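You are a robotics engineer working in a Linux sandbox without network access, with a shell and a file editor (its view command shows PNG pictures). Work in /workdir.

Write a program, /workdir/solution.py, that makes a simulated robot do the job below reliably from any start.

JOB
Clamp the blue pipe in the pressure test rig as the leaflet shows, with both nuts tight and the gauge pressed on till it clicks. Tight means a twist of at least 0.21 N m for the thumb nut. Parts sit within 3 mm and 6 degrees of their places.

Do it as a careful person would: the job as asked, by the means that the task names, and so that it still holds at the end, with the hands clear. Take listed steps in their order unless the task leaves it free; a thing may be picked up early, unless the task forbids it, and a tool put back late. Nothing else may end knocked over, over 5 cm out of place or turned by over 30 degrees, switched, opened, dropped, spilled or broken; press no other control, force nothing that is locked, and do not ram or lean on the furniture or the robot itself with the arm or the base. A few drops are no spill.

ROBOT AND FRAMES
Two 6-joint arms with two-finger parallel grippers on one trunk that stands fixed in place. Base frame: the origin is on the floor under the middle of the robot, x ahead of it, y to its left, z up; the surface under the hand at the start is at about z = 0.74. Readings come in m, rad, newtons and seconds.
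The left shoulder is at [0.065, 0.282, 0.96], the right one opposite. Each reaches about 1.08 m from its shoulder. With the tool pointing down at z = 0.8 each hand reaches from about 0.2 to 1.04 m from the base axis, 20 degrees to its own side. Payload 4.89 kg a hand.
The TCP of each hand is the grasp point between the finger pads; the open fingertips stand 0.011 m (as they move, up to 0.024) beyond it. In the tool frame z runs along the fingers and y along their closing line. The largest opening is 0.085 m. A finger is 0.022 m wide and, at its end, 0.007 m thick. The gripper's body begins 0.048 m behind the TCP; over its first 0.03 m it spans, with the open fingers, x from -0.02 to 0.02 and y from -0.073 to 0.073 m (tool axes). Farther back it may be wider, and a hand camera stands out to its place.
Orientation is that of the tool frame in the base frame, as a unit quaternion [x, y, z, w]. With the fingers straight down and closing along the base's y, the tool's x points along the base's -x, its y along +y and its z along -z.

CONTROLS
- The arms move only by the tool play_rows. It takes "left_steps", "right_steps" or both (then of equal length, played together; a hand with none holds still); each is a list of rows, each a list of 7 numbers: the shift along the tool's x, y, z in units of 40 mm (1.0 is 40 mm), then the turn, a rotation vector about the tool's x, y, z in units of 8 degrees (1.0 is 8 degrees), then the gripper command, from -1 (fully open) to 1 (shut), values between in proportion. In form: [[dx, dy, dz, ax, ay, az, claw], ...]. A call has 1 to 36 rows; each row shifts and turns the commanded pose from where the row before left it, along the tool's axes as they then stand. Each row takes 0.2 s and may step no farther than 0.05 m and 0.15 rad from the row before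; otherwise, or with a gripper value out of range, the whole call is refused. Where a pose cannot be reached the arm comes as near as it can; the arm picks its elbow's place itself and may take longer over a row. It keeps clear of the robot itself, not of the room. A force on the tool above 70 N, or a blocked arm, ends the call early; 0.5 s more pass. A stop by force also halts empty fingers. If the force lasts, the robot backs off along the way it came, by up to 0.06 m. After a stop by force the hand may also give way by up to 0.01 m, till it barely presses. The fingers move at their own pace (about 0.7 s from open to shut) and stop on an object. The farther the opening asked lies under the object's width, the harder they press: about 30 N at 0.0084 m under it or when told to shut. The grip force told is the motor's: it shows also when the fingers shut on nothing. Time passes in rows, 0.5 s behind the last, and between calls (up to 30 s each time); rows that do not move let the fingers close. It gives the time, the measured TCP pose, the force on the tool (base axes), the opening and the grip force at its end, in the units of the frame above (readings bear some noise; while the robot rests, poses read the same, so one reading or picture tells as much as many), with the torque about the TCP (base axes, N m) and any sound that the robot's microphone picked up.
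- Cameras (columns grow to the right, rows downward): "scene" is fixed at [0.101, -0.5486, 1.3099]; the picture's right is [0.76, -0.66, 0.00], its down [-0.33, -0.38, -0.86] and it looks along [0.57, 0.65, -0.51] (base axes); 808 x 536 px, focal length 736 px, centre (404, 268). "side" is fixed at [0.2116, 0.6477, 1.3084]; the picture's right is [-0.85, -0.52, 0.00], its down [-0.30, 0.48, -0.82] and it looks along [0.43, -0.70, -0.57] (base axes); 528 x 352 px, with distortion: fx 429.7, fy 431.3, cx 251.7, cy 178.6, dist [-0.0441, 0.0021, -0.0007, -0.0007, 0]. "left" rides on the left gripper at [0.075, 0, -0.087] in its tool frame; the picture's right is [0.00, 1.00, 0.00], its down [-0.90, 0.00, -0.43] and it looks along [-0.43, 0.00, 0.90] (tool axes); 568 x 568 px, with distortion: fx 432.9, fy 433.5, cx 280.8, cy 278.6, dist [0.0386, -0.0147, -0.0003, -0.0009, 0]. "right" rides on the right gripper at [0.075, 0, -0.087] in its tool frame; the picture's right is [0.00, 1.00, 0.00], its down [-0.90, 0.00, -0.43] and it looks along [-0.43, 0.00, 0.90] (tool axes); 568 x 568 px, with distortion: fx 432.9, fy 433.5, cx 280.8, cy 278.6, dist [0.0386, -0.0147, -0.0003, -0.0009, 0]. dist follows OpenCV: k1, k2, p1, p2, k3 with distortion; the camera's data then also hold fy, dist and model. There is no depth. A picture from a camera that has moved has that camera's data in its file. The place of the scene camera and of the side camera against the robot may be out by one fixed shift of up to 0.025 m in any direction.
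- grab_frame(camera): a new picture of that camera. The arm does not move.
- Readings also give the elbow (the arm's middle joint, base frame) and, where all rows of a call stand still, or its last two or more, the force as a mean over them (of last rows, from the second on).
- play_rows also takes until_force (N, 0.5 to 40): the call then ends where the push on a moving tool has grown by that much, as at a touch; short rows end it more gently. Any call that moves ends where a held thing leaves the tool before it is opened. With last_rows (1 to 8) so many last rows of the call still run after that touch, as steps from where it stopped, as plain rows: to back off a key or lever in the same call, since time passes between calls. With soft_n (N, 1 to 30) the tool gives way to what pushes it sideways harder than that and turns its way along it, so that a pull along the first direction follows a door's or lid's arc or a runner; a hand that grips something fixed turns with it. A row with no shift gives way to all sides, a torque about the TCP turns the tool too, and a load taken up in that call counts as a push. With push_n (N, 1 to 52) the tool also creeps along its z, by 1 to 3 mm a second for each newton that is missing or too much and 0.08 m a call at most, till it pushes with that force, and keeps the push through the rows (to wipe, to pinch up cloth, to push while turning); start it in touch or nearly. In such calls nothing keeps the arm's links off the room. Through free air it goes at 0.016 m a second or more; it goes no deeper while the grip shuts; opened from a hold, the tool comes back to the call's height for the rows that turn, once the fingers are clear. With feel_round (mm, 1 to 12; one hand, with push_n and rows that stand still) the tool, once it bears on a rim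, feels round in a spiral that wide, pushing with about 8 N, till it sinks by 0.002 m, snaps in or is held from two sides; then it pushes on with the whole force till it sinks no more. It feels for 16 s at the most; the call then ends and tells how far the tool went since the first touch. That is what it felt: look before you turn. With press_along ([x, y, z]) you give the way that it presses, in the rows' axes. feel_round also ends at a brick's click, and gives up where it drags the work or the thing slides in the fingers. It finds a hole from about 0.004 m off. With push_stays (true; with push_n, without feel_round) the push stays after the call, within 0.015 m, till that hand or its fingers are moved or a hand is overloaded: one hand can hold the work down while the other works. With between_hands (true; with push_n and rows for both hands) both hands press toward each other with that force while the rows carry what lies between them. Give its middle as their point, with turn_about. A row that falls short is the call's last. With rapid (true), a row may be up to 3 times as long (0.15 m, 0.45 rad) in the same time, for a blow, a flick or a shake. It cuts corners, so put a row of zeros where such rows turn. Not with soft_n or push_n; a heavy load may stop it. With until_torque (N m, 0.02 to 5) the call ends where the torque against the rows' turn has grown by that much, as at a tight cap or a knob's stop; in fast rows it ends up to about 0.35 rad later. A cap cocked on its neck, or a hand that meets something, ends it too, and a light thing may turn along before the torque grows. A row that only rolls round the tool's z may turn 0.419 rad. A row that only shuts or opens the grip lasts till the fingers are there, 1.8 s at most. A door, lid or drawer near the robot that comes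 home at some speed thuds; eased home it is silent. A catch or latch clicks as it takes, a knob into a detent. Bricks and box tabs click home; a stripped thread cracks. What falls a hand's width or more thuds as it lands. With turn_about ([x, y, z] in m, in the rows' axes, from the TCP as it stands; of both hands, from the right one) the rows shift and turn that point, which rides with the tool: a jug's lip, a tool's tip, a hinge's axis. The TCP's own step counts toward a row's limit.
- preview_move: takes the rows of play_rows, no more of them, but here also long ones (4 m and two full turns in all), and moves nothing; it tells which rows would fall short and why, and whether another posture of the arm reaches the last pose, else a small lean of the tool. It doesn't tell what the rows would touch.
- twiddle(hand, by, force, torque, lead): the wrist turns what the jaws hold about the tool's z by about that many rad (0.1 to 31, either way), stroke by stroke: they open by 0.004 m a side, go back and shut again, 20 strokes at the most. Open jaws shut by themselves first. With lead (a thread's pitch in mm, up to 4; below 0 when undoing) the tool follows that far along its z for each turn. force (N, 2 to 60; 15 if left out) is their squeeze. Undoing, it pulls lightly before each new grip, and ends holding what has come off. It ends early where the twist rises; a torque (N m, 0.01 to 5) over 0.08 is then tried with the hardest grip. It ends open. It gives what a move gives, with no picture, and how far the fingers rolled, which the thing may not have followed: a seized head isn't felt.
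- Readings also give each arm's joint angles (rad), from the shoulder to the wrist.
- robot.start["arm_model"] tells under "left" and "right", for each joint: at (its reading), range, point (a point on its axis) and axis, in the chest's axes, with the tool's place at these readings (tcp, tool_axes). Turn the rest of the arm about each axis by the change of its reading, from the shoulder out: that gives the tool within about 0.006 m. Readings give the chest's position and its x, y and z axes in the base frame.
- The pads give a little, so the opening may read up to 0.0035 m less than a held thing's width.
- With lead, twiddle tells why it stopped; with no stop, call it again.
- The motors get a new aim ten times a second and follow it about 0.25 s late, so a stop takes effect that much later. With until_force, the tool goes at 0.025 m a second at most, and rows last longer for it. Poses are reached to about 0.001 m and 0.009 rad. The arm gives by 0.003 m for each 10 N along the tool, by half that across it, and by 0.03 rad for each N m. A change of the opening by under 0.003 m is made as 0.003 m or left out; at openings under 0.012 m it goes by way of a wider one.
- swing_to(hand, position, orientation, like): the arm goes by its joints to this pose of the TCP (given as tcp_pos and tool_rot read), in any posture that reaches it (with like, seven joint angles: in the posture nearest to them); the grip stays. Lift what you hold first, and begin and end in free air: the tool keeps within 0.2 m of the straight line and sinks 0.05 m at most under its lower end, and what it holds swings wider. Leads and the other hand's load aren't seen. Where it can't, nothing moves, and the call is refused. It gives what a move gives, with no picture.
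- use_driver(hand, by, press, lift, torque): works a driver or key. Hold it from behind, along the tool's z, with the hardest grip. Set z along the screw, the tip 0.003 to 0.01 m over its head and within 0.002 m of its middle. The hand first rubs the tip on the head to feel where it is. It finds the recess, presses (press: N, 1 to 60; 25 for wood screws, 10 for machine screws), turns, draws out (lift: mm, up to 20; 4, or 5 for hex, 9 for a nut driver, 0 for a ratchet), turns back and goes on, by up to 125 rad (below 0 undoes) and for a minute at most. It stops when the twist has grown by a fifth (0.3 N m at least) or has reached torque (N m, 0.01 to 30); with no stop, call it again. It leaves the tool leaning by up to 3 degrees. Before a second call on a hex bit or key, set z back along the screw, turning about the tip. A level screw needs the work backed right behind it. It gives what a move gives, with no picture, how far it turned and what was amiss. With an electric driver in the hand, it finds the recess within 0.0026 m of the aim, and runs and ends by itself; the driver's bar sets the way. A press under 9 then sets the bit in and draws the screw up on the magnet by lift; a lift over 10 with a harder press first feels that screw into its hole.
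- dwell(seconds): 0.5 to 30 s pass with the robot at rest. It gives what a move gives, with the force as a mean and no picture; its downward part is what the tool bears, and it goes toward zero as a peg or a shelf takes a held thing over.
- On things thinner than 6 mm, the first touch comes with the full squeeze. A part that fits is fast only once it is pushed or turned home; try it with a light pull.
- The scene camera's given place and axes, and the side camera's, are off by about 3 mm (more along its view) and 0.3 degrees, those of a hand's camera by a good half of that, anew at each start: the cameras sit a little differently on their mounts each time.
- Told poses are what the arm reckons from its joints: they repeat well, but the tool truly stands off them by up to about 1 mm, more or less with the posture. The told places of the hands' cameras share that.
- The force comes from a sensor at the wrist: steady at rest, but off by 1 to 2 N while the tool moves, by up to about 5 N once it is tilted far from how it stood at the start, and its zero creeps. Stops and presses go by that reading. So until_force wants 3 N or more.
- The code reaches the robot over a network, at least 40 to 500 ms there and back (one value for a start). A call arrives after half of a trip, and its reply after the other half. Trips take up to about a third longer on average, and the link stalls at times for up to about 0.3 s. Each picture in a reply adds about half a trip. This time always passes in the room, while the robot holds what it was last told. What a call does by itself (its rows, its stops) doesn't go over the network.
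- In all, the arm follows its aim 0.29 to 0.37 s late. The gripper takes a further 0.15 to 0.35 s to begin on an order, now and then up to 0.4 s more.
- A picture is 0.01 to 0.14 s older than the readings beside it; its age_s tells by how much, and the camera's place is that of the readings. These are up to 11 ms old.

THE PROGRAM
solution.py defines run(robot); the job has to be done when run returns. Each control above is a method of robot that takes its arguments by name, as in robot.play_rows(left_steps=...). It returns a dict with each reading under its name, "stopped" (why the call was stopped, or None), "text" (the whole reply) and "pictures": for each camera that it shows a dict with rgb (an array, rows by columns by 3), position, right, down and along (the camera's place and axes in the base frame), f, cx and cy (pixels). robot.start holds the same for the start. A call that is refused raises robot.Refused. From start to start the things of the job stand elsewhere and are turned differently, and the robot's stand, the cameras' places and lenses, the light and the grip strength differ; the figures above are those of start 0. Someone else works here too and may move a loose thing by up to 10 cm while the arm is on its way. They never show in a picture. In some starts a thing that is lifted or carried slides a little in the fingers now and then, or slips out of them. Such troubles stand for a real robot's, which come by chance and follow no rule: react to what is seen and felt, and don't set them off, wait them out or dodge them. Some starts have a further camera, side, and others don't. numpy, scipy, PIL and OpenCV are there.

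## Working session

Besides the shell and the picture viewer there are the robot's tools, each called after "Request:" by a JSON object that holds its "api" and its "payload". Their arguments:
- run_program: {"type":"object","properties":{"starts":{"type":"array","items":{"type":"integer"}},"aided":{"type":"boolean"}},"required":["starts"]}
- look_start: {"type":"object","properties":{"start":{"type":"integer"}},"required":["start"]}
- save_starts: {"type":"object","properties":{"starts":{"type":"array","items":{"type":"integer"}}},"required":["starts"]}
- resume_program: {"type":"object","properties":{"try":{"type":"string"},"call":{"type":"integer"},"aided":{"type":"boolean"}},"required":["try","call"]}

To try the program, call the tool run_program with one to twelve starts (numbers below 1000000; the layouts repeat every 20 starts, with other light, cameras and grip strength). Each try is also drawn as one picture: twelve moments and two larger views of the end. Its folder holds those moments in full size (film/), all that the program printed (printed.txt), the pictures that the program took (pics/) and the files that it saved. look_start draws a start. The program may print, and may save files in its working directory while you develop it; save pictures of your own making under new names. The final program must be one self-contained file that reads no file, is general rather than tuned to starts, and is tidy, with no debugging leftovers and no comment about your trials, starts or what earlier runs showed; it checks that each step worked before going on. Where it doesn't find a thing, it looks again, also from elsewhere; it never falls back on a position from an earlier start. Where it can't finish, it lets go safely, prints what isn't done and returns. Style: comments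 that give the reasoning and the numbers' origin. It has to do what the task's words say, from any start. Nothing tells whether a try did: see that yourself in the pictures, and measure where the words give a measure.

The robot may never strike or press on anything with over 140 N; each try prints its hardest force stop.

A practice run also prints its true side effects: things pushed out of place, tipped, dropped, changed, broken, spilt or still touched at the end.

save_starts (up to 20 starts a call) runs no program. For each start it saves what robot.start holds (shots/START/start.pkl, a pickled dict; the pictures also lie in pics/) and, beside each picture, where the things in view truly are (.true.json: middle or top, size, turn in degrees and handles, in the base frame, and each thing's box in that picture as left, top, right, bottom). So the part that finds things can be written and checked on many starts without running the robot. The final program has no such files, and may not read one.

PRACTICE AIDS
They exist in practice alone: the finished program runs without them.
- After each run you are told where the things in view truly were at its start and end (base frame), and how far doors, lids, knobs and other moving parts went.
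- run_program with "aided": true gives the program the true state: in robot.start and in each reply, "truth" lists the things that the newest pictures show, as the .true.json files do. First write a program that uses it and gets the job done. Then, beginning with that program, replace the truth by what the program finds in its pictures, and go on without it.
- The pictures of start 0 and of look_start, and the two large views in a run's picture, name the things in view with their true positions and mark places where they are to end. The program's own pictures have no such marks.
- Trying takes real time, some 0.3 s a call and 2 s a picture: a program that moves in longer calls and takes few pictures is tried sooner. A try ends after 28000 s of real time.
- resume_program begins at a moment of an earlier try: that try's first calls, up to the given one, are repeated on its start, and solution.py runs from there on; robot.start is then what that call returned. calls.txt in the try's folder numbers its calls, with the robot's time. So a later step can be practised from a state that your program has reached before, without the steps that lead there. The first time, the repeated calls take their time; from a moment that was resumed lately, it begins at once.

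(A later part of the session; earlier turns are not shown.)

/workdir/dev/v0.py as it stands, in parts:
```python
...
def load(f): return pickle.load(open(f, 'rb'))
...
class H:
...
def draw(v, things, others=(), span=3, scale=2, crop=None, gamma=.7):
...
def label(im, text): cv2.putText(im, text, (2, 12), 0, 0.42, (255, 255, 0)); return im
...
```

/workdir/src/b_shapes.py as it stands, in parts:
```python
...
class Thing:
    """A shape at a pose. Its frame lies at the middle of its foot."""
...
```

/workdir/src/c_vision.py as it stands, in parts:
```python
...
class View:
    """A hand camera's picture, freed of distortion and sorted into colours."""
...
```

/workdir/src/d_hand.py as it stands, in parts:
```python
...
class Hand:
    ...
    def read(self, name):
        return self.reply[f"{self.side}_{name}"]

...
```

Request:
{"api": "run_program", "payload": {"starts": [0,2], "aided": true}}

```text
start 0: the program ran to its end; ended at 1121 s after 453 calls; force stops 0; side effects: none; picture: runs/017_start0/film.png
truly, at the start (base frame, m): pipe test base middle [0.544, 0.098, 0.83], turned 160.0 degrees; seal ring middle [0.486, 0.263, 0.745], turned 151.0 degrees; water pipe middle [0.695, 0.104, 0.795], turned -138.0 degrees; end plug middle [0.688, 0.241, 0.766], turned -34.0 degrees; clamp bar middle [0.721, -0.089, 0.746], turned 105.0 degrees; thumb nut middle [0.417, -0.093, 0.747], turned 143.0 degrees; thumb nut middle [0.638, -0.109, 0.747], turned 129.0 degrees; pressure gauge middle [0.768, -0.223, 0.765], turned 143.0 degrees; gauge holder middle [0.66, -0.26, 0.751], turned -90.0 degrees; pellet jar middle [0.95, 0.45, 0.787], turned -89.0 degrees; leaflet middle [0.914, 0.06, 0.873], turned -91.0 degrees; retain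 box middle [0.93, 0.61, 0.777], turned -96.0 degrees
truly, at the end (base frame, m): pipe test base middle [0.544, 0.097, 0.83], turned 160.0 degrees; seal ring middle [0.543, 0.097, 0.763], turned 119.0 degrees; water pipe middle [0.543, 0.098, 0.823], turned -140.0 degrees; end plug middle [0.543, 0.098, 0.891], turned -49.0 degrees; clamp bar middle [0.544, 0.098, 0.897], turned -20.0 degrees; thumb nut middle [0.5, 0.114, 0.917], turned -28.0 degrees; thumb nut middle [0.588, 0.081, 0.906], turned -5.0 degrees; pressure gauge middle [0.546, 0.096, 0.929], turned 100.0 degrees
  SLID ring [ 0.  -0.1  1.5] -1.4
The nut 2 fell out of the fingers.
Trying again: the right arm was stopped on its way.
PLAN nut 2 right direct False thing tilt 180 hand [ 0.403  -0.0199  0.7658] yaw -8 tilt 48.0 pitch 48 opening 0.048 room 0.038 bonus -0.007
The nut 2 fell out of the fingers.
Trying again: the right arm was stopped on its way.
  LOWER nut left 13.0
The gauge fell out of the fingers.
Trying again: the right arm was stopped on its way.
PLAN gauge right direct False thing tilt 89 hand [ 0.7805 -0.3092  0.771 ] yaw 98 tilt 36.0 pitch -36 opening 0.070 room 0.055 bonus 0.012
Trying again: the gauge is not where it was.
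PLAN gauge right direct False thing tilt 88 hand [ 0.7804 -0.3092  0.7719] yaw 98 tilt 36.0 pitch -36 opening 0.070 room 0.055 bonus 0.012
Trying again: the gauge is not where it was.
PLAN gauge right direct False thing tilt 88 hand [ 0.7799 -0.3096  0.7723] yaw 98 tilt 36.0 pitch -36 opening 0.070 room 0.055 bonus 0.012
  LOWER gauge left 3.0
Stopped: the right arm was stopped on its way. Not done: press the gauge on.
turns 1:34.0 2:18.3! 1:10.0! 1:1.4! 2:6.0 1:0.5! 2:6.0 1:0.5! 2:6.0 cpu 33

start 2: the program ran to its end; ended at 821 s after 311 calls; force stops 0; side effects: none; picture: runs/017_start2/film.png
truly, at the start (base frame, m): pipe test base middle [0.356, -0.051, 0.83], turned -111.0 degrees; seal ring middle [0.459, 0.386, 0.745], turned -108.0 degrees; water pipe middle [0.525, 0.291, 0.795], turned 38.0 degrees; end plug middle [0.585, 0.094, 0.766], turned -134.0 degrees; clamp bar middle [0.695, -0.11, 0.746], turned 110.0 degrees; thumb nut middle [0.586, 0.166, 0.747], turned -105.0 degrees; thumb nut middle [0.589, -0.279, 0.747], turned 28.0 degrees; pressure gauge middle [0.555, -0.028, 0.765], turned 82.0 degrees; gauge holder middle [0.61, -0.21, 0.751], turned -90.0 degrees; leaflet middle [0.835, 0.197, 0.873], turned -85.0 degrees
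truly, at the end (base frame, m): pipe test base middle [0.356, -0.051, 0.83], turned -111.0 degrees; seal ring middle [0.356, -0.05, 0.763], turned 124.0 degrees; water pipe middle [0.355, -0.051, 0.823], turned -24.0 degrees; end plug middle [0.355, -0.051, 0.89], turned -166.0 degrees; clamp bar middle [0.355, -0.052, 0.894], turned -111.0 degrees; thumb nut middle [0.372, -0.007, 0.907], turned -106.0 degrees; thumb nut middle [0.339, -0.095, 0.907], turned -34.0 degrees; pressure gauge middle [0.355, -0.051, 0.925], turned 101.0 degrees
Trying again: the ring is not where it was.
  LOWER bar left 12.7
The pipe is clamped, both nuts are tight and the gauge has clicked on.
turns 1:34.0 2:38.0! 1:2.6! 1:0.5! 2:0.3! cpu 16
```

```bash
cd /workdir; f=runs/017_start0/log.txt; n=$(grep -n "The nut 2 fell" $f | head -1 | cut -d: -f1); tail -n +$n $f | grep -v "move<go<travel\|picture\|grip<look_down\|go<settle" | sed 's/stopped in row/ST/; s/the force on the tool changed by as much as was asked.*/touch/' | cut -c1-185 | head -120
```

```text
The nut 2 fell out of the fingers.
      #190  296.0 r grip<release<unload [ 0.4178 -0.0929  0.8863] yaw 23 tilt 0.3 F [-0.2, -0.5, 0.8] Tz -0.03 w 0.0556 0.2
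Trying again: the right arm was stopped on its way.
  CONFIRM base True q 0.91 [0.5446 0.0974 0.74  ] yaw 160 tilt 0.0 [-0.1  0.6  0. ]
  CONFIRM nut 2 False q 0.00 [ 0.4179 -0.0928  0.74  ] yaw -0 tilt 0.0 [0. 0. 0.]
  CONFIRM nut 2 False q 0.00 [ 0.4179 -0.0928  0.74  ] yaw -0 tilt 0.0 [0. 0. 0.]
  FIND nut q 0.75 [ 0.3898 -0.0174  0.7545] yaw 160 tilt 180.0 1s
  FIND nut q 0.81 [ 0.39   -0.018   0.7545] yaw 142 tilt 180.0 1s
PLAN nut 2 right direct False thing tilt 180 hand [ 0.403  -0.0199  0.7658] yaw -8 tilt 48.0 pitch 48 opening 0.048 room 0.038 bonus -0.007
      #203  317.3 r grip<pick<handle [ 0.3893 -0.0172  0.9803] yaw -33 tilt 0.0 F [-0.1, -0.4, 1.1] Tz -0.03 w 0.0472 0.0
  CONFIRM nut 2 True q 0.86 [ 0.3901 -0.0176  0.7545] yaw -8 tilt 180.0 [0.1 0.4 0. ]
      #207  323.6 r move<go<pick [ 0.4233 -0.022   0.7851] yaw -7 tilt 47.9 F [-0.4, -1.9, 1.5] Tz -0.21 w 0.0472 0.1
      #208  325.7 r move<pick<handle [ 0.4027 -0.0192  0.766 ] yaw -7 tilt 47.9 F [-0.6, -2.0, 1.4] Tz -0.23 w 0.0472 0.1
  CONFIRM nut 2 True q 0.73 [ 0.39   -0.0176  0.7545] yaw -9 tilt 180.0 [-0.  -0.1  0. ]
      #210  328.4 r grip<pick<handle [ 0.4027 -0.0194  0.766 ] yaw -7 tilt 47.9 F [-0.5, -2.1, 1.3] Tz -0.23 w 0.0276 29.2
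      #211  329.7 r move<go<pick [ 0.4031 -0.019   0.7861] yaw -7 tilt 47.9 F [-0.7, -1.8, 0.9] Tz -0.22 w 0.0 19.1 ST 1 (right hand): the held thing left the tool; the commanded pose i
      #212  330.7 r grip<unload<handle [ 0.4031 -0.019   0.7861] yaw -7 tilt 47.9 F [-0.6, -1.6, 0.8] Tz -0.2 w 0.0 19.2
The nut 2 fell out of the fingers.
      #213  332.3 r grip<release<unload [ 0.4031 -0.019   0.7861] yaw -7 tilt 47.9 F [-0.7, -1.8, 0.8] Tz -0.22 w 0.0476 0.0
Trying again: the right arm was stopped on its way.
  CONFIRM base True q 0.89 [0.5449 0.0973 0.74  ] yaw 160 tilt 0.0 [ 0.4 -0.1  0. ]
  CONFIRM nut 2 True q 0.74 [ 0.3875 -0.02    0.74  ] yaw -3 tilt 0.0 [-3.  -2.6  0. ]
PLAN nut 2 right direct True thing tilt 0 hand [ 0.3875 -0.02    0.7685] yaw 42 tilt 0.0 pitch -0 opening 0.055 room 0.098 bonus 0.016
      #220  342.6 r grip<pick<handle [ 0.3905 -0.017   0.9799] yaw 36 tilt 0.2 F [0.2, 0.4, 1.1] Tz -0.03 w 0.0552 0.1
  CONFIRM nut 2 True q 0.84 [ 0.3866 -0.0207  0.74  ] yaw 42 tilt 0.0 [-0.9 -0.7  0. ]
      #224  346.5 r move<go<pick [ 0.3866 -0.0207  0.7926] yaw 42 tilt 0.2 F [0.0, 0.0, 1.2] Tz -0.03 w 0.0552 0.0
      #225  348.3 r move<pick<handle [ 0.3867 -0.0211  0.7685] yaw 42 tilt 0.2 F [-0.1, -0.3, 1.4] Tz -0.01 w 0.0552 0.0
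  CONFIRM nut 2 True q 0.77 [ 0.3858 -0.0215  0.74  ] yaw 51 tilt 0.0 [-0.8 -0.8  0. ]
      #227  350.2 r grip<pick<handle [ 0.3866 -0.0212  0.7684] yaw 42 tilt 0.2 F [-0.4, -0.1, 1.6] Tz -0.01 w 0.028 30.2
      #228  351.2 r move<go<pick [ 0.3867 -0.0208  0.7877] yaw 42 tilt 0.2 F [-0.3, 0.1, 0.0] Tz -0.03 w 0.028 29.5
  HELD nut q 0.65 was 0.55 [ 1.9 -0.  -2.6] 1.1
  SIGHT nut 2 q 0.89 [-0.4 -0.2  0. ] [0.5004 0.1131 0.907 ] yaw 160 tilt 0.0
      #232  357.8 r move<go<put_on [0.5008 0.1139 0.9733] yaw 40 tilt 0.2 F [0.2, 0.2, 0.7] Tz -0.02 w 0.028 29.9
  HELD nut q 0.85 was 0.76 [ 1.7 -0.  -2.4] 1.2
      #237  362.8 r force<lower<put_on [0.5012 0.1136 0.954 ] yaw 40 tilt 0.2 F [-0.4, 0.2, 0.7] Tz -0.01 w 0.028 30.2
      #238  364.6 r move<lower<put_on [0.5016 0.1136 0.9485] yaw 40 tilt 0.2 F [-0.3, 0.1, 2.3] Tz -0.03 w 0.028 29.7 ST 6 (right hand): touch
      #239  366.1 r force<lower<put_on [0.5015 0.1136 0.9486] yaw 40 tilt 0.2 F [-0.3, 0.3, 1.6] Tz -0.03 w 0.028 30.1
      #240  367.1 r move<lower<put_on [0.5015 0.1136 0.9486] yaw 40 tilt 0.2 F [-0.3, -0.1, 1.6] Tz -0.03 w 0.028 29.6
      #241  368.4 r move<lower<put_on [0.5015 0.1136 0.9485] yaw 40 tilt 0.2 F [-0.3, 0.0, 2.5] Tz -0.03 w 0.028 29.2 ST 3 (right hand): touch
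  LOWER nut left 13.0
  HELD nut q 0.72 was 0.67 [ 1.5 -0.  -2.2] 1.3
      #243  374.3 r move<put_on<handle [0.4991 0.1126 0.9266] yaw 40 tilt 0.5 F [-0.6, -0.8, 2.9] Tz -0.03 w 0.028 29.5 the right tool went since the first touch: [-0.0025, -0.0011, -0.
      #244  375.8 r force<lower<put_on [0.4991 0.1126 0.9267] yaw 40 tilt 0.4 F [-0.2, -0.2, 2.6] Tz -0.03 w 0.028 29.3
      #245  377.0 r move<lower<put_on [0.499  0.1126 0.9291] yaw 40 tilt 0.4 F [-0.2, 0.0, 0.3] Tz -0.01 w 0.028 30.0
  LOWER nut left -6.4
      #246  378.4 r grip<release<put_on [0.4991 0.1127 0.9292] yaw 40 tilt 0.5 F [-0.4, 0.1, 1.0] Tz -0.02 w 0.042 0.0
  CONFIRM nut 2 True q 0.50 [0.4998 0.1132 0.907 ] yaw 39 tilt 0.0 [-0.6  0.1  0. ]
  SIGHT nut 1 q 0.87 [-0.3  0.3  0. ] [0.5883 0.0812 0.907 ] yaw 160 tilt 0.0
      #253  386.1 r grip<turn_nut<tighten_nuts [0.5888 0.0806 0.9799] yaw 33 tilt 0.3 F [-0.6, 0.1, 1.1] Tz -0.02 w 0.0452 0.1
      #257  391.3 r move<go<turn_nut [0.5883 0.081  0.9353] yaw 33 tilt 0.3 F [-0.4, -0.1, 1.5] Tz -0.02 w 0.0448 0.0
      #258  458.7 r twiddle<turn_nut<tighten_nuts [0.5883 0.0809 0.9331] yaw -116 tilt 0.9 F [-0.3, -0.1, 1.5] Tz -0.02 w 0.042 0.1 fingers rolled: 18.326 strokes: 7
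      #259  524.9 r twiddle<turn_nut<tighten_nuts [0.5887 0.0815 0.9302] yaw -114 tilt 1.1 F [-0.4, 0.0, 1.4] Tz -0.02 w 0.042 0.0 fingers rolled: 15.673 strokes: 6
  TURN nut 1 0.07 34.0 False
  SIGHT nut 2 q 0.90 [ 0.5 -0.2  0. ] [0.5006 0.1136 0.907 ] yaw 160 tilt 0.0
      #264  534.5 r grip<turn_nut<tighten_nuts [0.5003 0.1136 0.9804] yaw 40 tilt 0.6 F [-0.1, -0.2, 1.4] Tz -0.03 w 0.0452 0.0
      #268  539.5 r move<go<turn_nut [0.5008 0.1136 0.9359] yaw 40 tilt 0.6 F [-0.5, -0.2, 1.5] Tz -0.03 w 0.0452 0.0
      #269  610.7 r twiddle<turn_nut<tighten_nuts [0.5005 0.114  0.9364] yaw -111 tilt 0.5 F [-0.1, 0.1, 0.9] Tz -0.02 w 0.028 0.0 fingers rolled: 18.326 strokes: 7
      #270  632.3 r twiddle<turn_nut<tighten_nuts [0.5003 0.1139 0.9398] yaw 55 tilt 0.3 F [0.1, 0.1, 1.1] Tz -0.03 w 0.014 0.1 fingers rolled: 0.017 strokes: 2 stopped: the twist at th
  TURN nut 2 0.07 18.3 True
  SIGHT nut 1 q 0.85 [-0.2 -0.4  0. ] [0.5888 0.081  0.907 ] yaw 160 tilt 0.0
      #275  638.8 r grip<turn_nut<tighten_nuts [0.589  0.0814 0.9798] yaw 33 tilt 0.1 F [-0.1, 0.1, 1.6] Tz -0.05 w 0.0452 0.0
      #279  643.9 r move<go<turn_nut [0.5887 0.0809 0.9285] yaw 33 tilt 0.1 F [0.0, 0.3, 1.7] Tz -0.03 w 0.0452 0.1
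      #280  711.2 r twiddle<turn_nut<tighten_nuts [0.5889 0.0814 0.9274] yaw 166 tilt 0.9 F [-0.1, -0.1, 1.3] Tz -0.06 w 0.042 0.1 fingers rolled: 9.966 strokes: 8 stopped: the twist at
  TURN nut 1 0.07 10.0 True
  SIGHT nut 1 q 0.86 [-0.1  0.1  0. ] [0.5887 0.081  0.907 ] yaw 160 tilt 0.0
      #285  720.2 r grip<turn_nut<tighten_nuts [0.5885 0.0815 0.9801] yaw 33 tilt 0.3 F [0.1, -0.1, 1.1] Tz -0.06 w 0.0452 0.1
      #289  725.3 r move<go<turn_nut [0.5888 0.0811 0.9285] yaw 33 tilt 0.2 F [0.4, -0.2, 2.0] Tz -0.05 w 0.0452 0.0
      #290  742.8 r twiddle<turn_nut<tighten_nuts [0.5884 0.081  0.9283] yaw -86 tilt 0.3 F [0.4, -0.1, 1.7] Tz -0.05 w 0.0416 0.1 fingers rolled: 1.449 strokes: 3 stopped: the twist at
  TURN nut 1 0.3 1.4 True
  SIGHT nut 2 q 0.90 [ 0.1 -0.4  0. ] [0.5007 0.1134 0.907 ] yaw 160 tilt 0.0
      #295  751.4 r grip<turn_nut<tighten_nuts [0.501  0.1138 0.9799] yaw 39 tilt 0.1 F [0.7, 0.0, 1.0] Tz -0.06 w 0.0448 0.0
      #299  756.5 r move<go<turn_nut [0.5007 0.1139 0.932 ] yaw 39 tilt 0.1 F [-0.5, 0.0, 2.9] Tz -0.03 w 0.0448 0.5
      #300  787.3 r twiddle<turn_nut<tighten_nuts [0.499  0.1145 0.9424] yaw 55 tilt 0.3 F [-0.1, -0.2, 1.7] Tz -0.05 w 0.0424 0.0 fingers rolled: 6.004 strokes: 4
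  TURN nut 2 0.3 6.0 False
  SIGHT nut 1 q 0.87 [-0.2 -0.4  0. ] [0.5888 0.081  0.907 ] yaw 160 tilt 0.0
      #305  793.3 r grip<turn_nut<tighten_nuts [0.5893 0.0813 0.9806] yaw 33 tilt 0.3 F [-0.1, -0.2, 1.5] Tz -0.06 w 0.0452 0.1
      #309  798.4 r move<go<turn_nut [0.5892 0.0812 0.929 ] yaw 33 tilt 0.3 F [0.2, 0.1, 2.0] Tz -0.05 w 0.0452 0.0
      #310  813.9 r twiddle<turn_nut<tighten_nuts [0.5888 0.0815 0.9291] yaw 54 tilt 0.3 F [0.1, -0.5, 1.6] Tz -0.04 w 0.0416 0.0 fingers rolled: 0.506 strokes: 2 stopped: the twist at 
  TURN nut 1 0.3 0.5 True
  SIGHT nut 2 q 0.90 [-0.6  0.   0. ] [0.5001 0.1137 0.907 ] yaw 160 tilt 0.0
      #315  819.7 r grip<turn_nut<tighten_nuts [0.5006 0.114  0.9798] yaw 39 tilt 0.1 F [0.3, -0.2, 1.4] Tz -0.04 w 0.0452 0.1
      #319  824.8 r move<go<turn_nut [0.5001 0.1134 0.9313] yaw 39 tilt 0.2 F [-0.4, -0.1, 4.8] Tz -0.03 w 0.0456 0.7
      #320  855.5 r twiddle<turn_nut<tighten_nuts [0.501  0.1137 0.9373] yaw 55 tilt 0.4 F [0.6, -0.4, 1.7] Tz -0.05 w 0.042 0.0 fingers rolled: 6.004 strokes: 4
  TURN nut 2 0.3 6.0 False
  SIGHT nut 1 q 0.91 [ 0.  -0.5  0. ] [0.5884 0.0809 0.907 ] yaw 160 tilt 0.0
      #325  861.9 r grip<turn_nut<tighten_nuts [0.5883 0.0817 0.9801] yaw 33 tilt 0.2 F [-0.1, 0.1, 1.6] Tz -0.05 w 0.0452 0.0
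      #329  866.9 r move<go<turn_nut [0.5885 0.0811 0.9284] yaw 33 tilt 0.2 F [0.1, -0.3, 1.7] Tz -0.04 w 0.0452 0.2
      #330  881.6 r twiddle<turn_nut<tighten_nuts [0.5883 0.0812 0.9284] yaw 4 tilt 0.2 F [-0.3, -0.3, 2.1] Tz -0.04 w 0.0416 0.0 fingers rolled: 0.454 strokes: 2 stopped: the twist at 
  TURN nut 1 0.3 0.5 True
  SIGHT nut 2 q 0.87 [ 0.4 -0.3  0. ] [0.5007 0.1133 0.907 ] yaw 160 tilt 0.0
      #335  887.8 r grip<turn_nut<tighten_nuts [0.5001 0.113  0.9798] yaw 39 tilt 0.3 F [0.1, -0.6, 1.7] Tz -0.06 w 0.0448 0.1
      #339  893.0 r move<go<turn_nut [0.4999 0.1136 0.9311] yaw 39 tilt 0.3 F [-0.8, -0.3, 4.9] Tz -0.01 w 0.0452 0.1
      #340  923.9 r twiddle<turn_nut<tighten_nuts [0.499  0.1141 0.9433] yaw 55 tilt 0.3 F [0.5, -0.3, 1.5] Tz -0.05 w 0.0424 0.0 fingers rolled: 6.004 strokes: 4
  TURN nut 2 0.3 6.0 False
  CONFIRM gauge True q 0.83 [ 0.7683 -0.2235  0.74  ] yaw -73 tilt 0.0 [-1.1  0.8  0. ]
PLAN gauge right direct True thing tilt 0 hand [ 0.7683 -0.2235  0.789 ] yaw 2 tilt 0.0 pitch -0 opening 0.075 room 0.055 bonus 0.016
      #345  932.0 r grip<pick<handle [ 0.7702 -0.2244  0.9794] yaw 5 tilt 0.1 F [-0.2, -0.1, 1.7] Tz -0.05 w 0.0748 0.1
  CONFIRM gauge True q 0.86 [ 0.7688 -0.2231  0.74  ] yaw 7 tilt 0.0 [0.5 0.4 0. ]
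      #349  936.0 r move<go<pick [ 0.769  -0.2226  0.827 ] yaw 7 tilt 0.0 F [0.0, -0.5, 1.5] Tz -0.04 w 0.0748 0.0
      #350  938.4 r move<pick<handle [ 0.7694 -0.2225  0.7882] yaw 7 tilt 0.0 F [0.3, -0.3, 2.1] Tz -0.03 w 0.0748 0.2
  CONFIRM gauge True q 0.69 [ 0.7685 -0.2229  0.74  ] yaw 9 tilt 0.0 [-0.2  0.2  0. ]
      #352  941.0 r grip<pick<handle [ 0.7695 -0.2225  0.7877] yaw 7 tilt 0.0 F [0.1, 0.1, 2.3] Tz -0.04 w 0.05 29.3
      #353  942.0 r move<go<pick [ 0.7692 -0.2226  0.8078] yaw 7 tilt 0.0 F [0.0, -0.4, 0.6] Tz -0.07 w 0.05 30.3
      #355  944.6 r grip<unload<handle [ 0.7689 -0.2227  0.8986] yaw 7 tilt 0.1 F [-0.1, -0.5, 1.2] Tz -0.05 w 0.0 23.4
The gauge fell out of the fingers.
      #356  946.6 r grip<release<unload [ 0.7689 -0.2227  0.8985] yaw 7 tilt 0.1 F [-0.2, -0.6, 1.2] Tz -0.05 w 0.0748 0.1
Trying again: the right arm was stopped on its way.
  CONFIRM base True q 0.88 [0.5448 0.0972 0.74  ] yaw 160 tilt 0.0 [-0.   0.1  0. ]
  CONFIRM gauge False q 0.00 [ 0.768  -0.2228  0.74  ] yaw -0 tilt 0.0 [0. 0. 0.]
  CONFIRM gauge False q 0.00 [ 0.768  -0.2228  0.74  ] yaw -0 tilt 0.0 [0. 0. 0.]
  FIND gauge q 0.81 [ 0.7738 -0.265   0.7634] yaw 99 tilt 89.0 5s
  FIND gauge q 0.74 [ 0.7742 -0.2653  0.763 ] yaw -83 tilt 89.3 4s
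PLAN gauge right direct False thing tilt 89 hand [ 0.7805 -0.3092  0.771 ] yaw 98 tilt 36.0 pitch -36 opening 0.070 room 0.055 bonus 0.012
      #369  974.8 r grip<pick<handle [ 0.7771 -0.2897  0.9805] yaw -69 tilt 0.2 F [0.3, -0.1, 1.7] Tz -0.04 w 0.07 0.2
  CONFIRM gauge False q 0.34 [ 0.7742 -0.2653  0.763 ] yaw 98 tilt 89.3 [0. 0. 0.]
Trying again: the gauge is not where it was.
  CONFIRM gauge True q 0.79 [ 0.7741 -0.2653  0.7633] yaw 98 tilt 88.4 [-0.1  0.   0.2]
PLAN gauge right direct False thing tilt 88 hand [ 0.7804 -0.3092  0.7719] yaw 98 tilt 36.0 pitch -36 opening 0.070 room 0.055 bonus 0.012
      #377  993.0 r grip<pick<handle [ 0.7775 -0.2906  0.9807] yaw -0 tilt 0.2 F [0.3, -0.8, 1.3] Tz -0.05 w 0.07 0.0
  CONFIRM gauge False q 0.34 [ 0.7741 -0.2653  0.7633] yaw 98 tilt 88.4 [0. 0. 0.]
```

View /workdir/runs/017_start0/film.png

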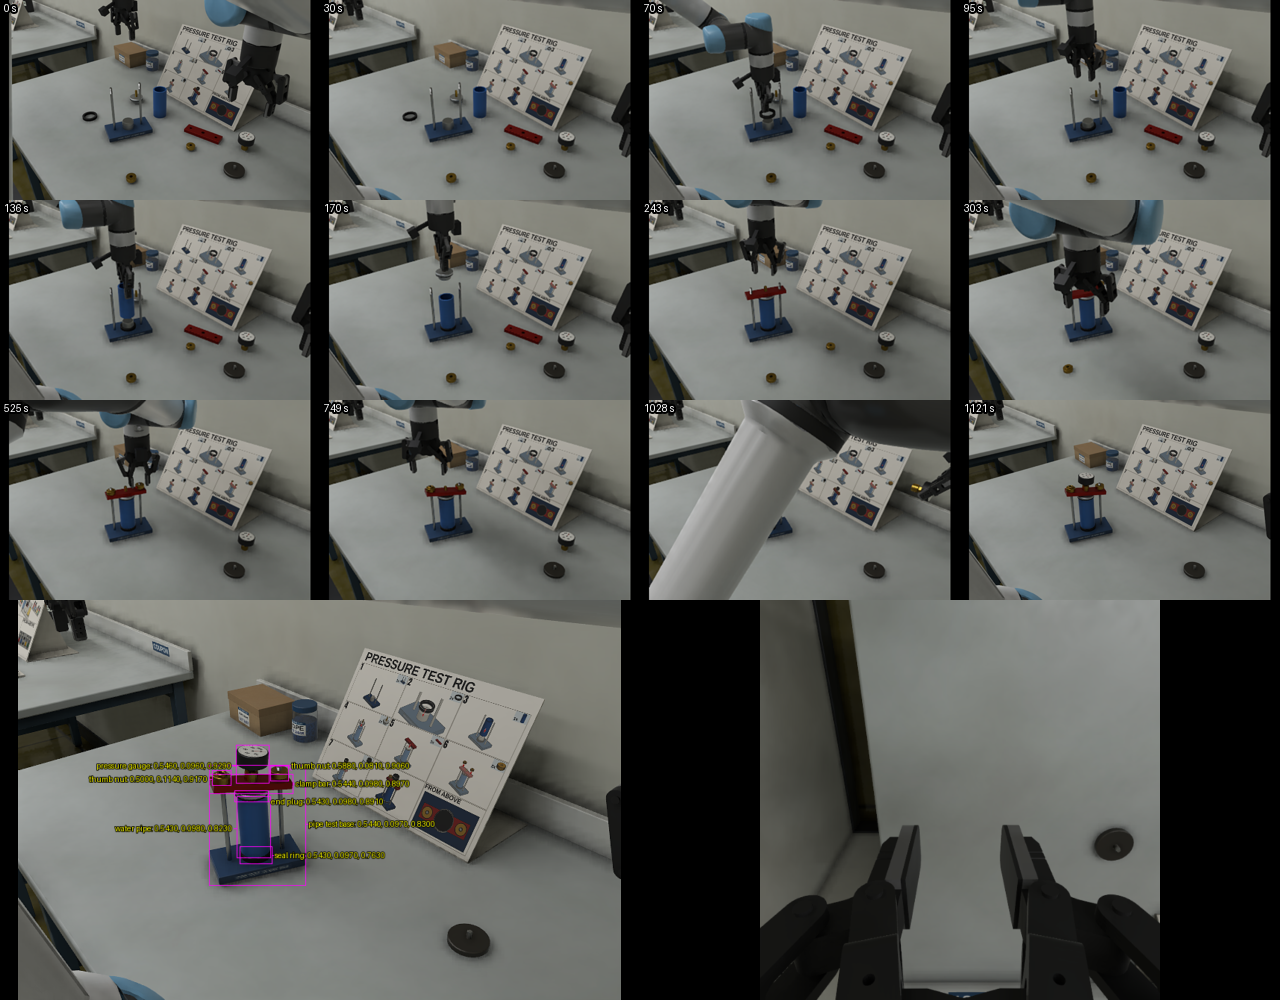

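```bash
cd /workdir; f=runs/017_start0/log.txt; n=$(grep -n "#377" $f | head -1 | cut -d: -f1); tail -n +$n $f | grep -v "move<go<travel\|picture\|grip<look_down\|go<settle" | sed 's/stopped in row/ST/; s/the force on the tool changed by as much as was asked.*/touch/' | cut -c1-175 | tail -n 42; grep -n "picture" $f | sed -n '40,56p' | tr '\n' ' '; sed -n '205,213p' runs/017_start0/calls.txt
cat > dev/v1.py <<'E'
exec(open('/workdir/dev/v0.py').read())
def snap(run, n): return load(glob.glob(f'/workdir/runs/{run}/s{n:03d}_*.pkl')[0])
def sview(d):
    h = H(); h.mount = d['mount']; return View(d['pic'], h, d['frame'], d['opening'])
def known(d):
    T = {k: Thing(*v) for k, v in d['things'].items()}
    if 'base' in T: T.update({k: Thing(v[0], T['base'].frame @ v[1]) for k, v in d['fitted'].items()})
    if d['load']: T['load'] = Thing(d['load'][0], d['frame'] @ d['load'][1])
    return T
def tile(run, n, name, crop=400, scale=2):
    d = snap(run, n); T = known(d); v = sview(d)
    if name not in T: return label(cv2.resize(d['pic']['rgb'], (crop, crop)), f'{n} {d["tag"]}')
    return label(draw(v, [T[name]], [t for k, t in T.items() if k != name], crop=crop, scale=scale), f'{n} {name} {d["tag"]}')
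E
```

```text
      #394 1025.1 r grip<unload<handle [ 0.7804 -0.3086  0.7923] yaw 99 tilt 38.4 F [0.3, -1.8, 0.2] Tz -0.03 w 0.05 30.1
  HELD gauge q 0.86 was 0.74 [ 0.   0.  -0.2] -0.8
  HELD gauge q 0.85 was 0.76 [ 1.1 -0.   0.9] -1.3
      #402 1043.0 r move<set_down<unload [ 0.4855 -0.1167  0.7847] yaw 30 tilt 52.1 F [-0.1, -0.9, 2.7] Tz -0.13 w 0.0496 29.4 ST 9 (right hand): touch
      #403 1044.7 r grip<release<set_down [ 0.4855 -0.1168  0.7847] yaw 30 tilt 52.1 F [0.0, -1.0, 1.8] Tz -0.14 w 0.0696 0.1
  CONFIRM gauge True q 0.82 [ 0.4791 -0.1208  0.74  ] yaw 31 tilt 0.0 [-0.9 -0.8  0. ]
PLAN gauge right direct True thing tilt 0 hand [ 0.4791 -0.1208  0.789 ] yaw 16 tilt 0.0 pitch -0 opening 0.075 room 0.131 bonus 0.016
      #408 1052.1 r grip<pick<handle [ 0.4791 -0.1204  0.9806] yaw 21 tilt 0.2 F [0.8, 0.1, 1.5] Tz -0.06 w 0.0752 0.1
  CONFIRM gauge True q 0.81 [ 0.4794 -0.1201  0.74  ] yaw 16 tilt 0.0 [0.3 0.6 0. ]
      #412 1056.1 r move<go<pick [ 0.4786 -0.1208  0.8279] yaw 16 tilt 0.3 F [0.4, -0.1, 1.7] Tz -0.04 w 0.0752 0.1
      #413 1058.5 r move<pick<handle [ 0.4793 -0.1201  0.789 ] yaw 16 tilt 0.3 F [0.6, 0.0, 1.9] Tz -0.04 w 0.0752 0.0
  CONFIRM gauge True q 0.60 [ 0.4793 -0.12    0.74  ] yaw 22 tilt 0.0 [-0.   0.1  0. ]
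      #415 1060.9 r grip<pick<handle [ 0.4792 -0.12    0.789 ] yaw 16 tilt 0.3 F [0.6, 0.0, 2.0] Tz -0.04 w 0.0496 29.8
      #416 1061.9 r move<go<pick [ 0.4791 -0.1206  0.8087] yaw 16 tilt 0.3 F [0.1, 0.3, 0.0] Tz -0.07 w 0.0496 29.8
  HELD gauge q 0.58 was 0.47 [-0.3  0.  -0.8] 0.7
  SIGHT gauge q 0.87 [-0.3 -0.2  0. ] [0.5447 0.0972 0.902 ] yaw 160 tilt 0.0
      #420 1069.5 r move<go<put_on [0.5437 0.0968 0.9944] yaw 35 tilt 0.1 F [0.4, 0.3, 0.5] Tz -0.05 w 0.0496 29.8
  HELD gauge q 0.50 was 0.43 [-0.4  0.  -0.9] 0.9
      #425 1075.0 r force<lower<put_on [0.5442 0.0978 0.9706] yaw 35 tilt 0.2 F [0.9, -0.1, 1.0] Tz -0.03 w 0.0496 29.1
      #426 1078.1 r move<lower<put_on [0.5445 0.0977 0.954 ] yaw 35 tilt 0.2 F [0.7, 0.3, 2.8] Tz -0.05 w 0.0496 29.5 ST 13 (right hand): touch
      #427 1079.6 r force<lower<put_on [0.5445 0.0977 0.954 ] yaw 35 tilt 0.2 F [0.6, 0.4, 2.2] Tz -0.06 w 0.0496 30.0
      #428 1080.6 r move<lower<put_on [0.5445 0.0977 0.954 ] yaw 35 tilt 0.2 F [0.6, 0.2, 2.0] Tz -0.05 w 0.0496 30.0
      #429 1082.1 r move<lower<put_on [0.5446 0.0977 0.954 ] yaw 35 tilt 0.2 F [0.8, 0.6, 2.5] Tz -0.06 w 0.0496 30.3 ST 4 (right hand): touch
  LOWER gauge left 3.0
      #430 1083.7 r grip<release<put_on [0.5445 0.0977 0.954 ] yaw 35 tilt 0.2 F [0.4, 0.2, 1.7] Tz -0.05 w 0.0636 0.1
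  CONFIRM gauge True q 0.36 [0.5483 0.096  0.902 ] yaw 34 tilt 0.0 [ 3.6 -1.2  0. ]
      #438 1092.6 r grip<press_gauge<run [0.5443 0.098  1.0004] yaw 36 tilt 0.2 F [0.6, 0.1, 0.9] Tz -0.05 w 0.0364 0.1
      #439 1094.0 r force<press_gauge<run [0.5443 0.098  1.0004] yaw 36 tilt 0.2 F [0.4, -0.2, 1.0] Tz -0.06 w 0.0364 0.0
      #440 1098.0 r move<press_gauge<run [0.5431 0.0986 0.9753] yaw 36 tilt 0.3 F [-2.0, 3.8, 2.9] Tz -0.03 w 0.0328 4.3 ST 16 (right hand): touch
      #441 1099.8 r move<press_gauge<run [0.544  0.0983 0.9749] yaw 36 tilt 0.3 F [-0.4, 1.6, 3.1] Tz -0.05 w 0.0352 2.0 ST 3 (right hand): the held thing left the tool; the c
      #442 1101.3 r move<press_gauge<run [0.5444 0.0981 0.9747] yaw 36 tilt 0.2 F [-0.8, 2.3, 5.0] Tz -0.05 w 0.0352 2.6
      #443 1102.7 r move<press_gauge<run [0.5442 0.0985 0.9743] yaw 36 tilt 0.5 F [-2.4, -0.8, 13.2] Tz -0.04 w 0.0352 2.3
      #444 1104.1 r move<press_gauge<run [0.5444 0.0986 0.9741] yaw 36 tilt 0.6 F [-1.8, 0.0, 15.2] Tz -0.08 w 0.0352 3.1
      #445 1105.5 r move<press_gauge<run [0.5443 0.0979 0.9738] yaw 36 tilt 0.8 F [0.2, 2.3, 15.1] Tz -0.07 w 0.036 4.7
      #446 1106.9 r move<press_gauge<run [0.5447 0.0981 0.9737] yaw 36 tilt 0.9 F [-1.5, 1.3, 18.5] Tz -0.1 w 0.036 5.3
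      #447 1108.4 r move<press_gauge<run [0.5447 0.0977 0.9734] yaw 36 tilt 1.1 F [-2.5, -0.6, 28.1] Tz 0.01 w 0.0368 7.4
      #448 1109.8 r move<press_gauge<run [0.5451 0.098  0.9732] yaw 36 tilt 1.3 F [0.1, 0.1, 24.9] Tz -0.06 w 0.0368 7.2
      #449 1112.1 r move<press_gauge<run [0.5468 0.0955 0.9678] yaw 36 tilt 1.5 F [5.0, -5.5, 19.5] Tz 0.02 w 0.0508 8.8
      #450 1114.2 r move<press_gauge<run [0.545  0.0983 0.9732] yaw 36 tilt 1.6 F [0.0, 1.6, 29.0] Tz -0.05 w 0.0352 26.4
      #451 1115.4 r move<go<press_gauge [0.545  0.0969 0.9816] yaw 36 tilt 0.3 F [-0.2, -0.1, 1.4] Tz -0.05 w 0.0332 0.0 ST 2 (right hand): the held thing left the tool; the c
Stopped: the right arm was stopped on its way. Not done: press the gauge on.
turns 1:34.0 2:18.3! 1:10.0! 1:1.4! 2:6.0 1:0.5! 2:6.0 1:0.5! 2:6.0 cpu 33
205:   picture 39 check-pick 209:   picture 40 check-pick 215:   picture 41 check_load-put_on 219:   picture 42 check_load-put_on 231:   picture 43 look_down-locate 234:   picture 44 look_down-locate 240:   picture 45 check-pick 244:   picture 46 check-pick 256:   picture 47 look_down-locate 259:   picture 48 look_down-locate 262:   picture 49 look_down-locate 266:   picture 50 look_down-locate 268:   picture 51 look_down-locate 274:   picture 52 check-pick 278:   picture 53 check-pick 289:   picture 54 look_down-locate 292:   picture 55 look_down-locate 205 322.4 s play_rows
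206 322.5 s grab_frame
207 323.6 s play_rows
208 325.7 s play_rows
209 325.9 s grab_frame
210 328.4 s play_rows
211 329.7 s play_rows
212 330.7 s play_rows
213 332.3 s play_rows
```

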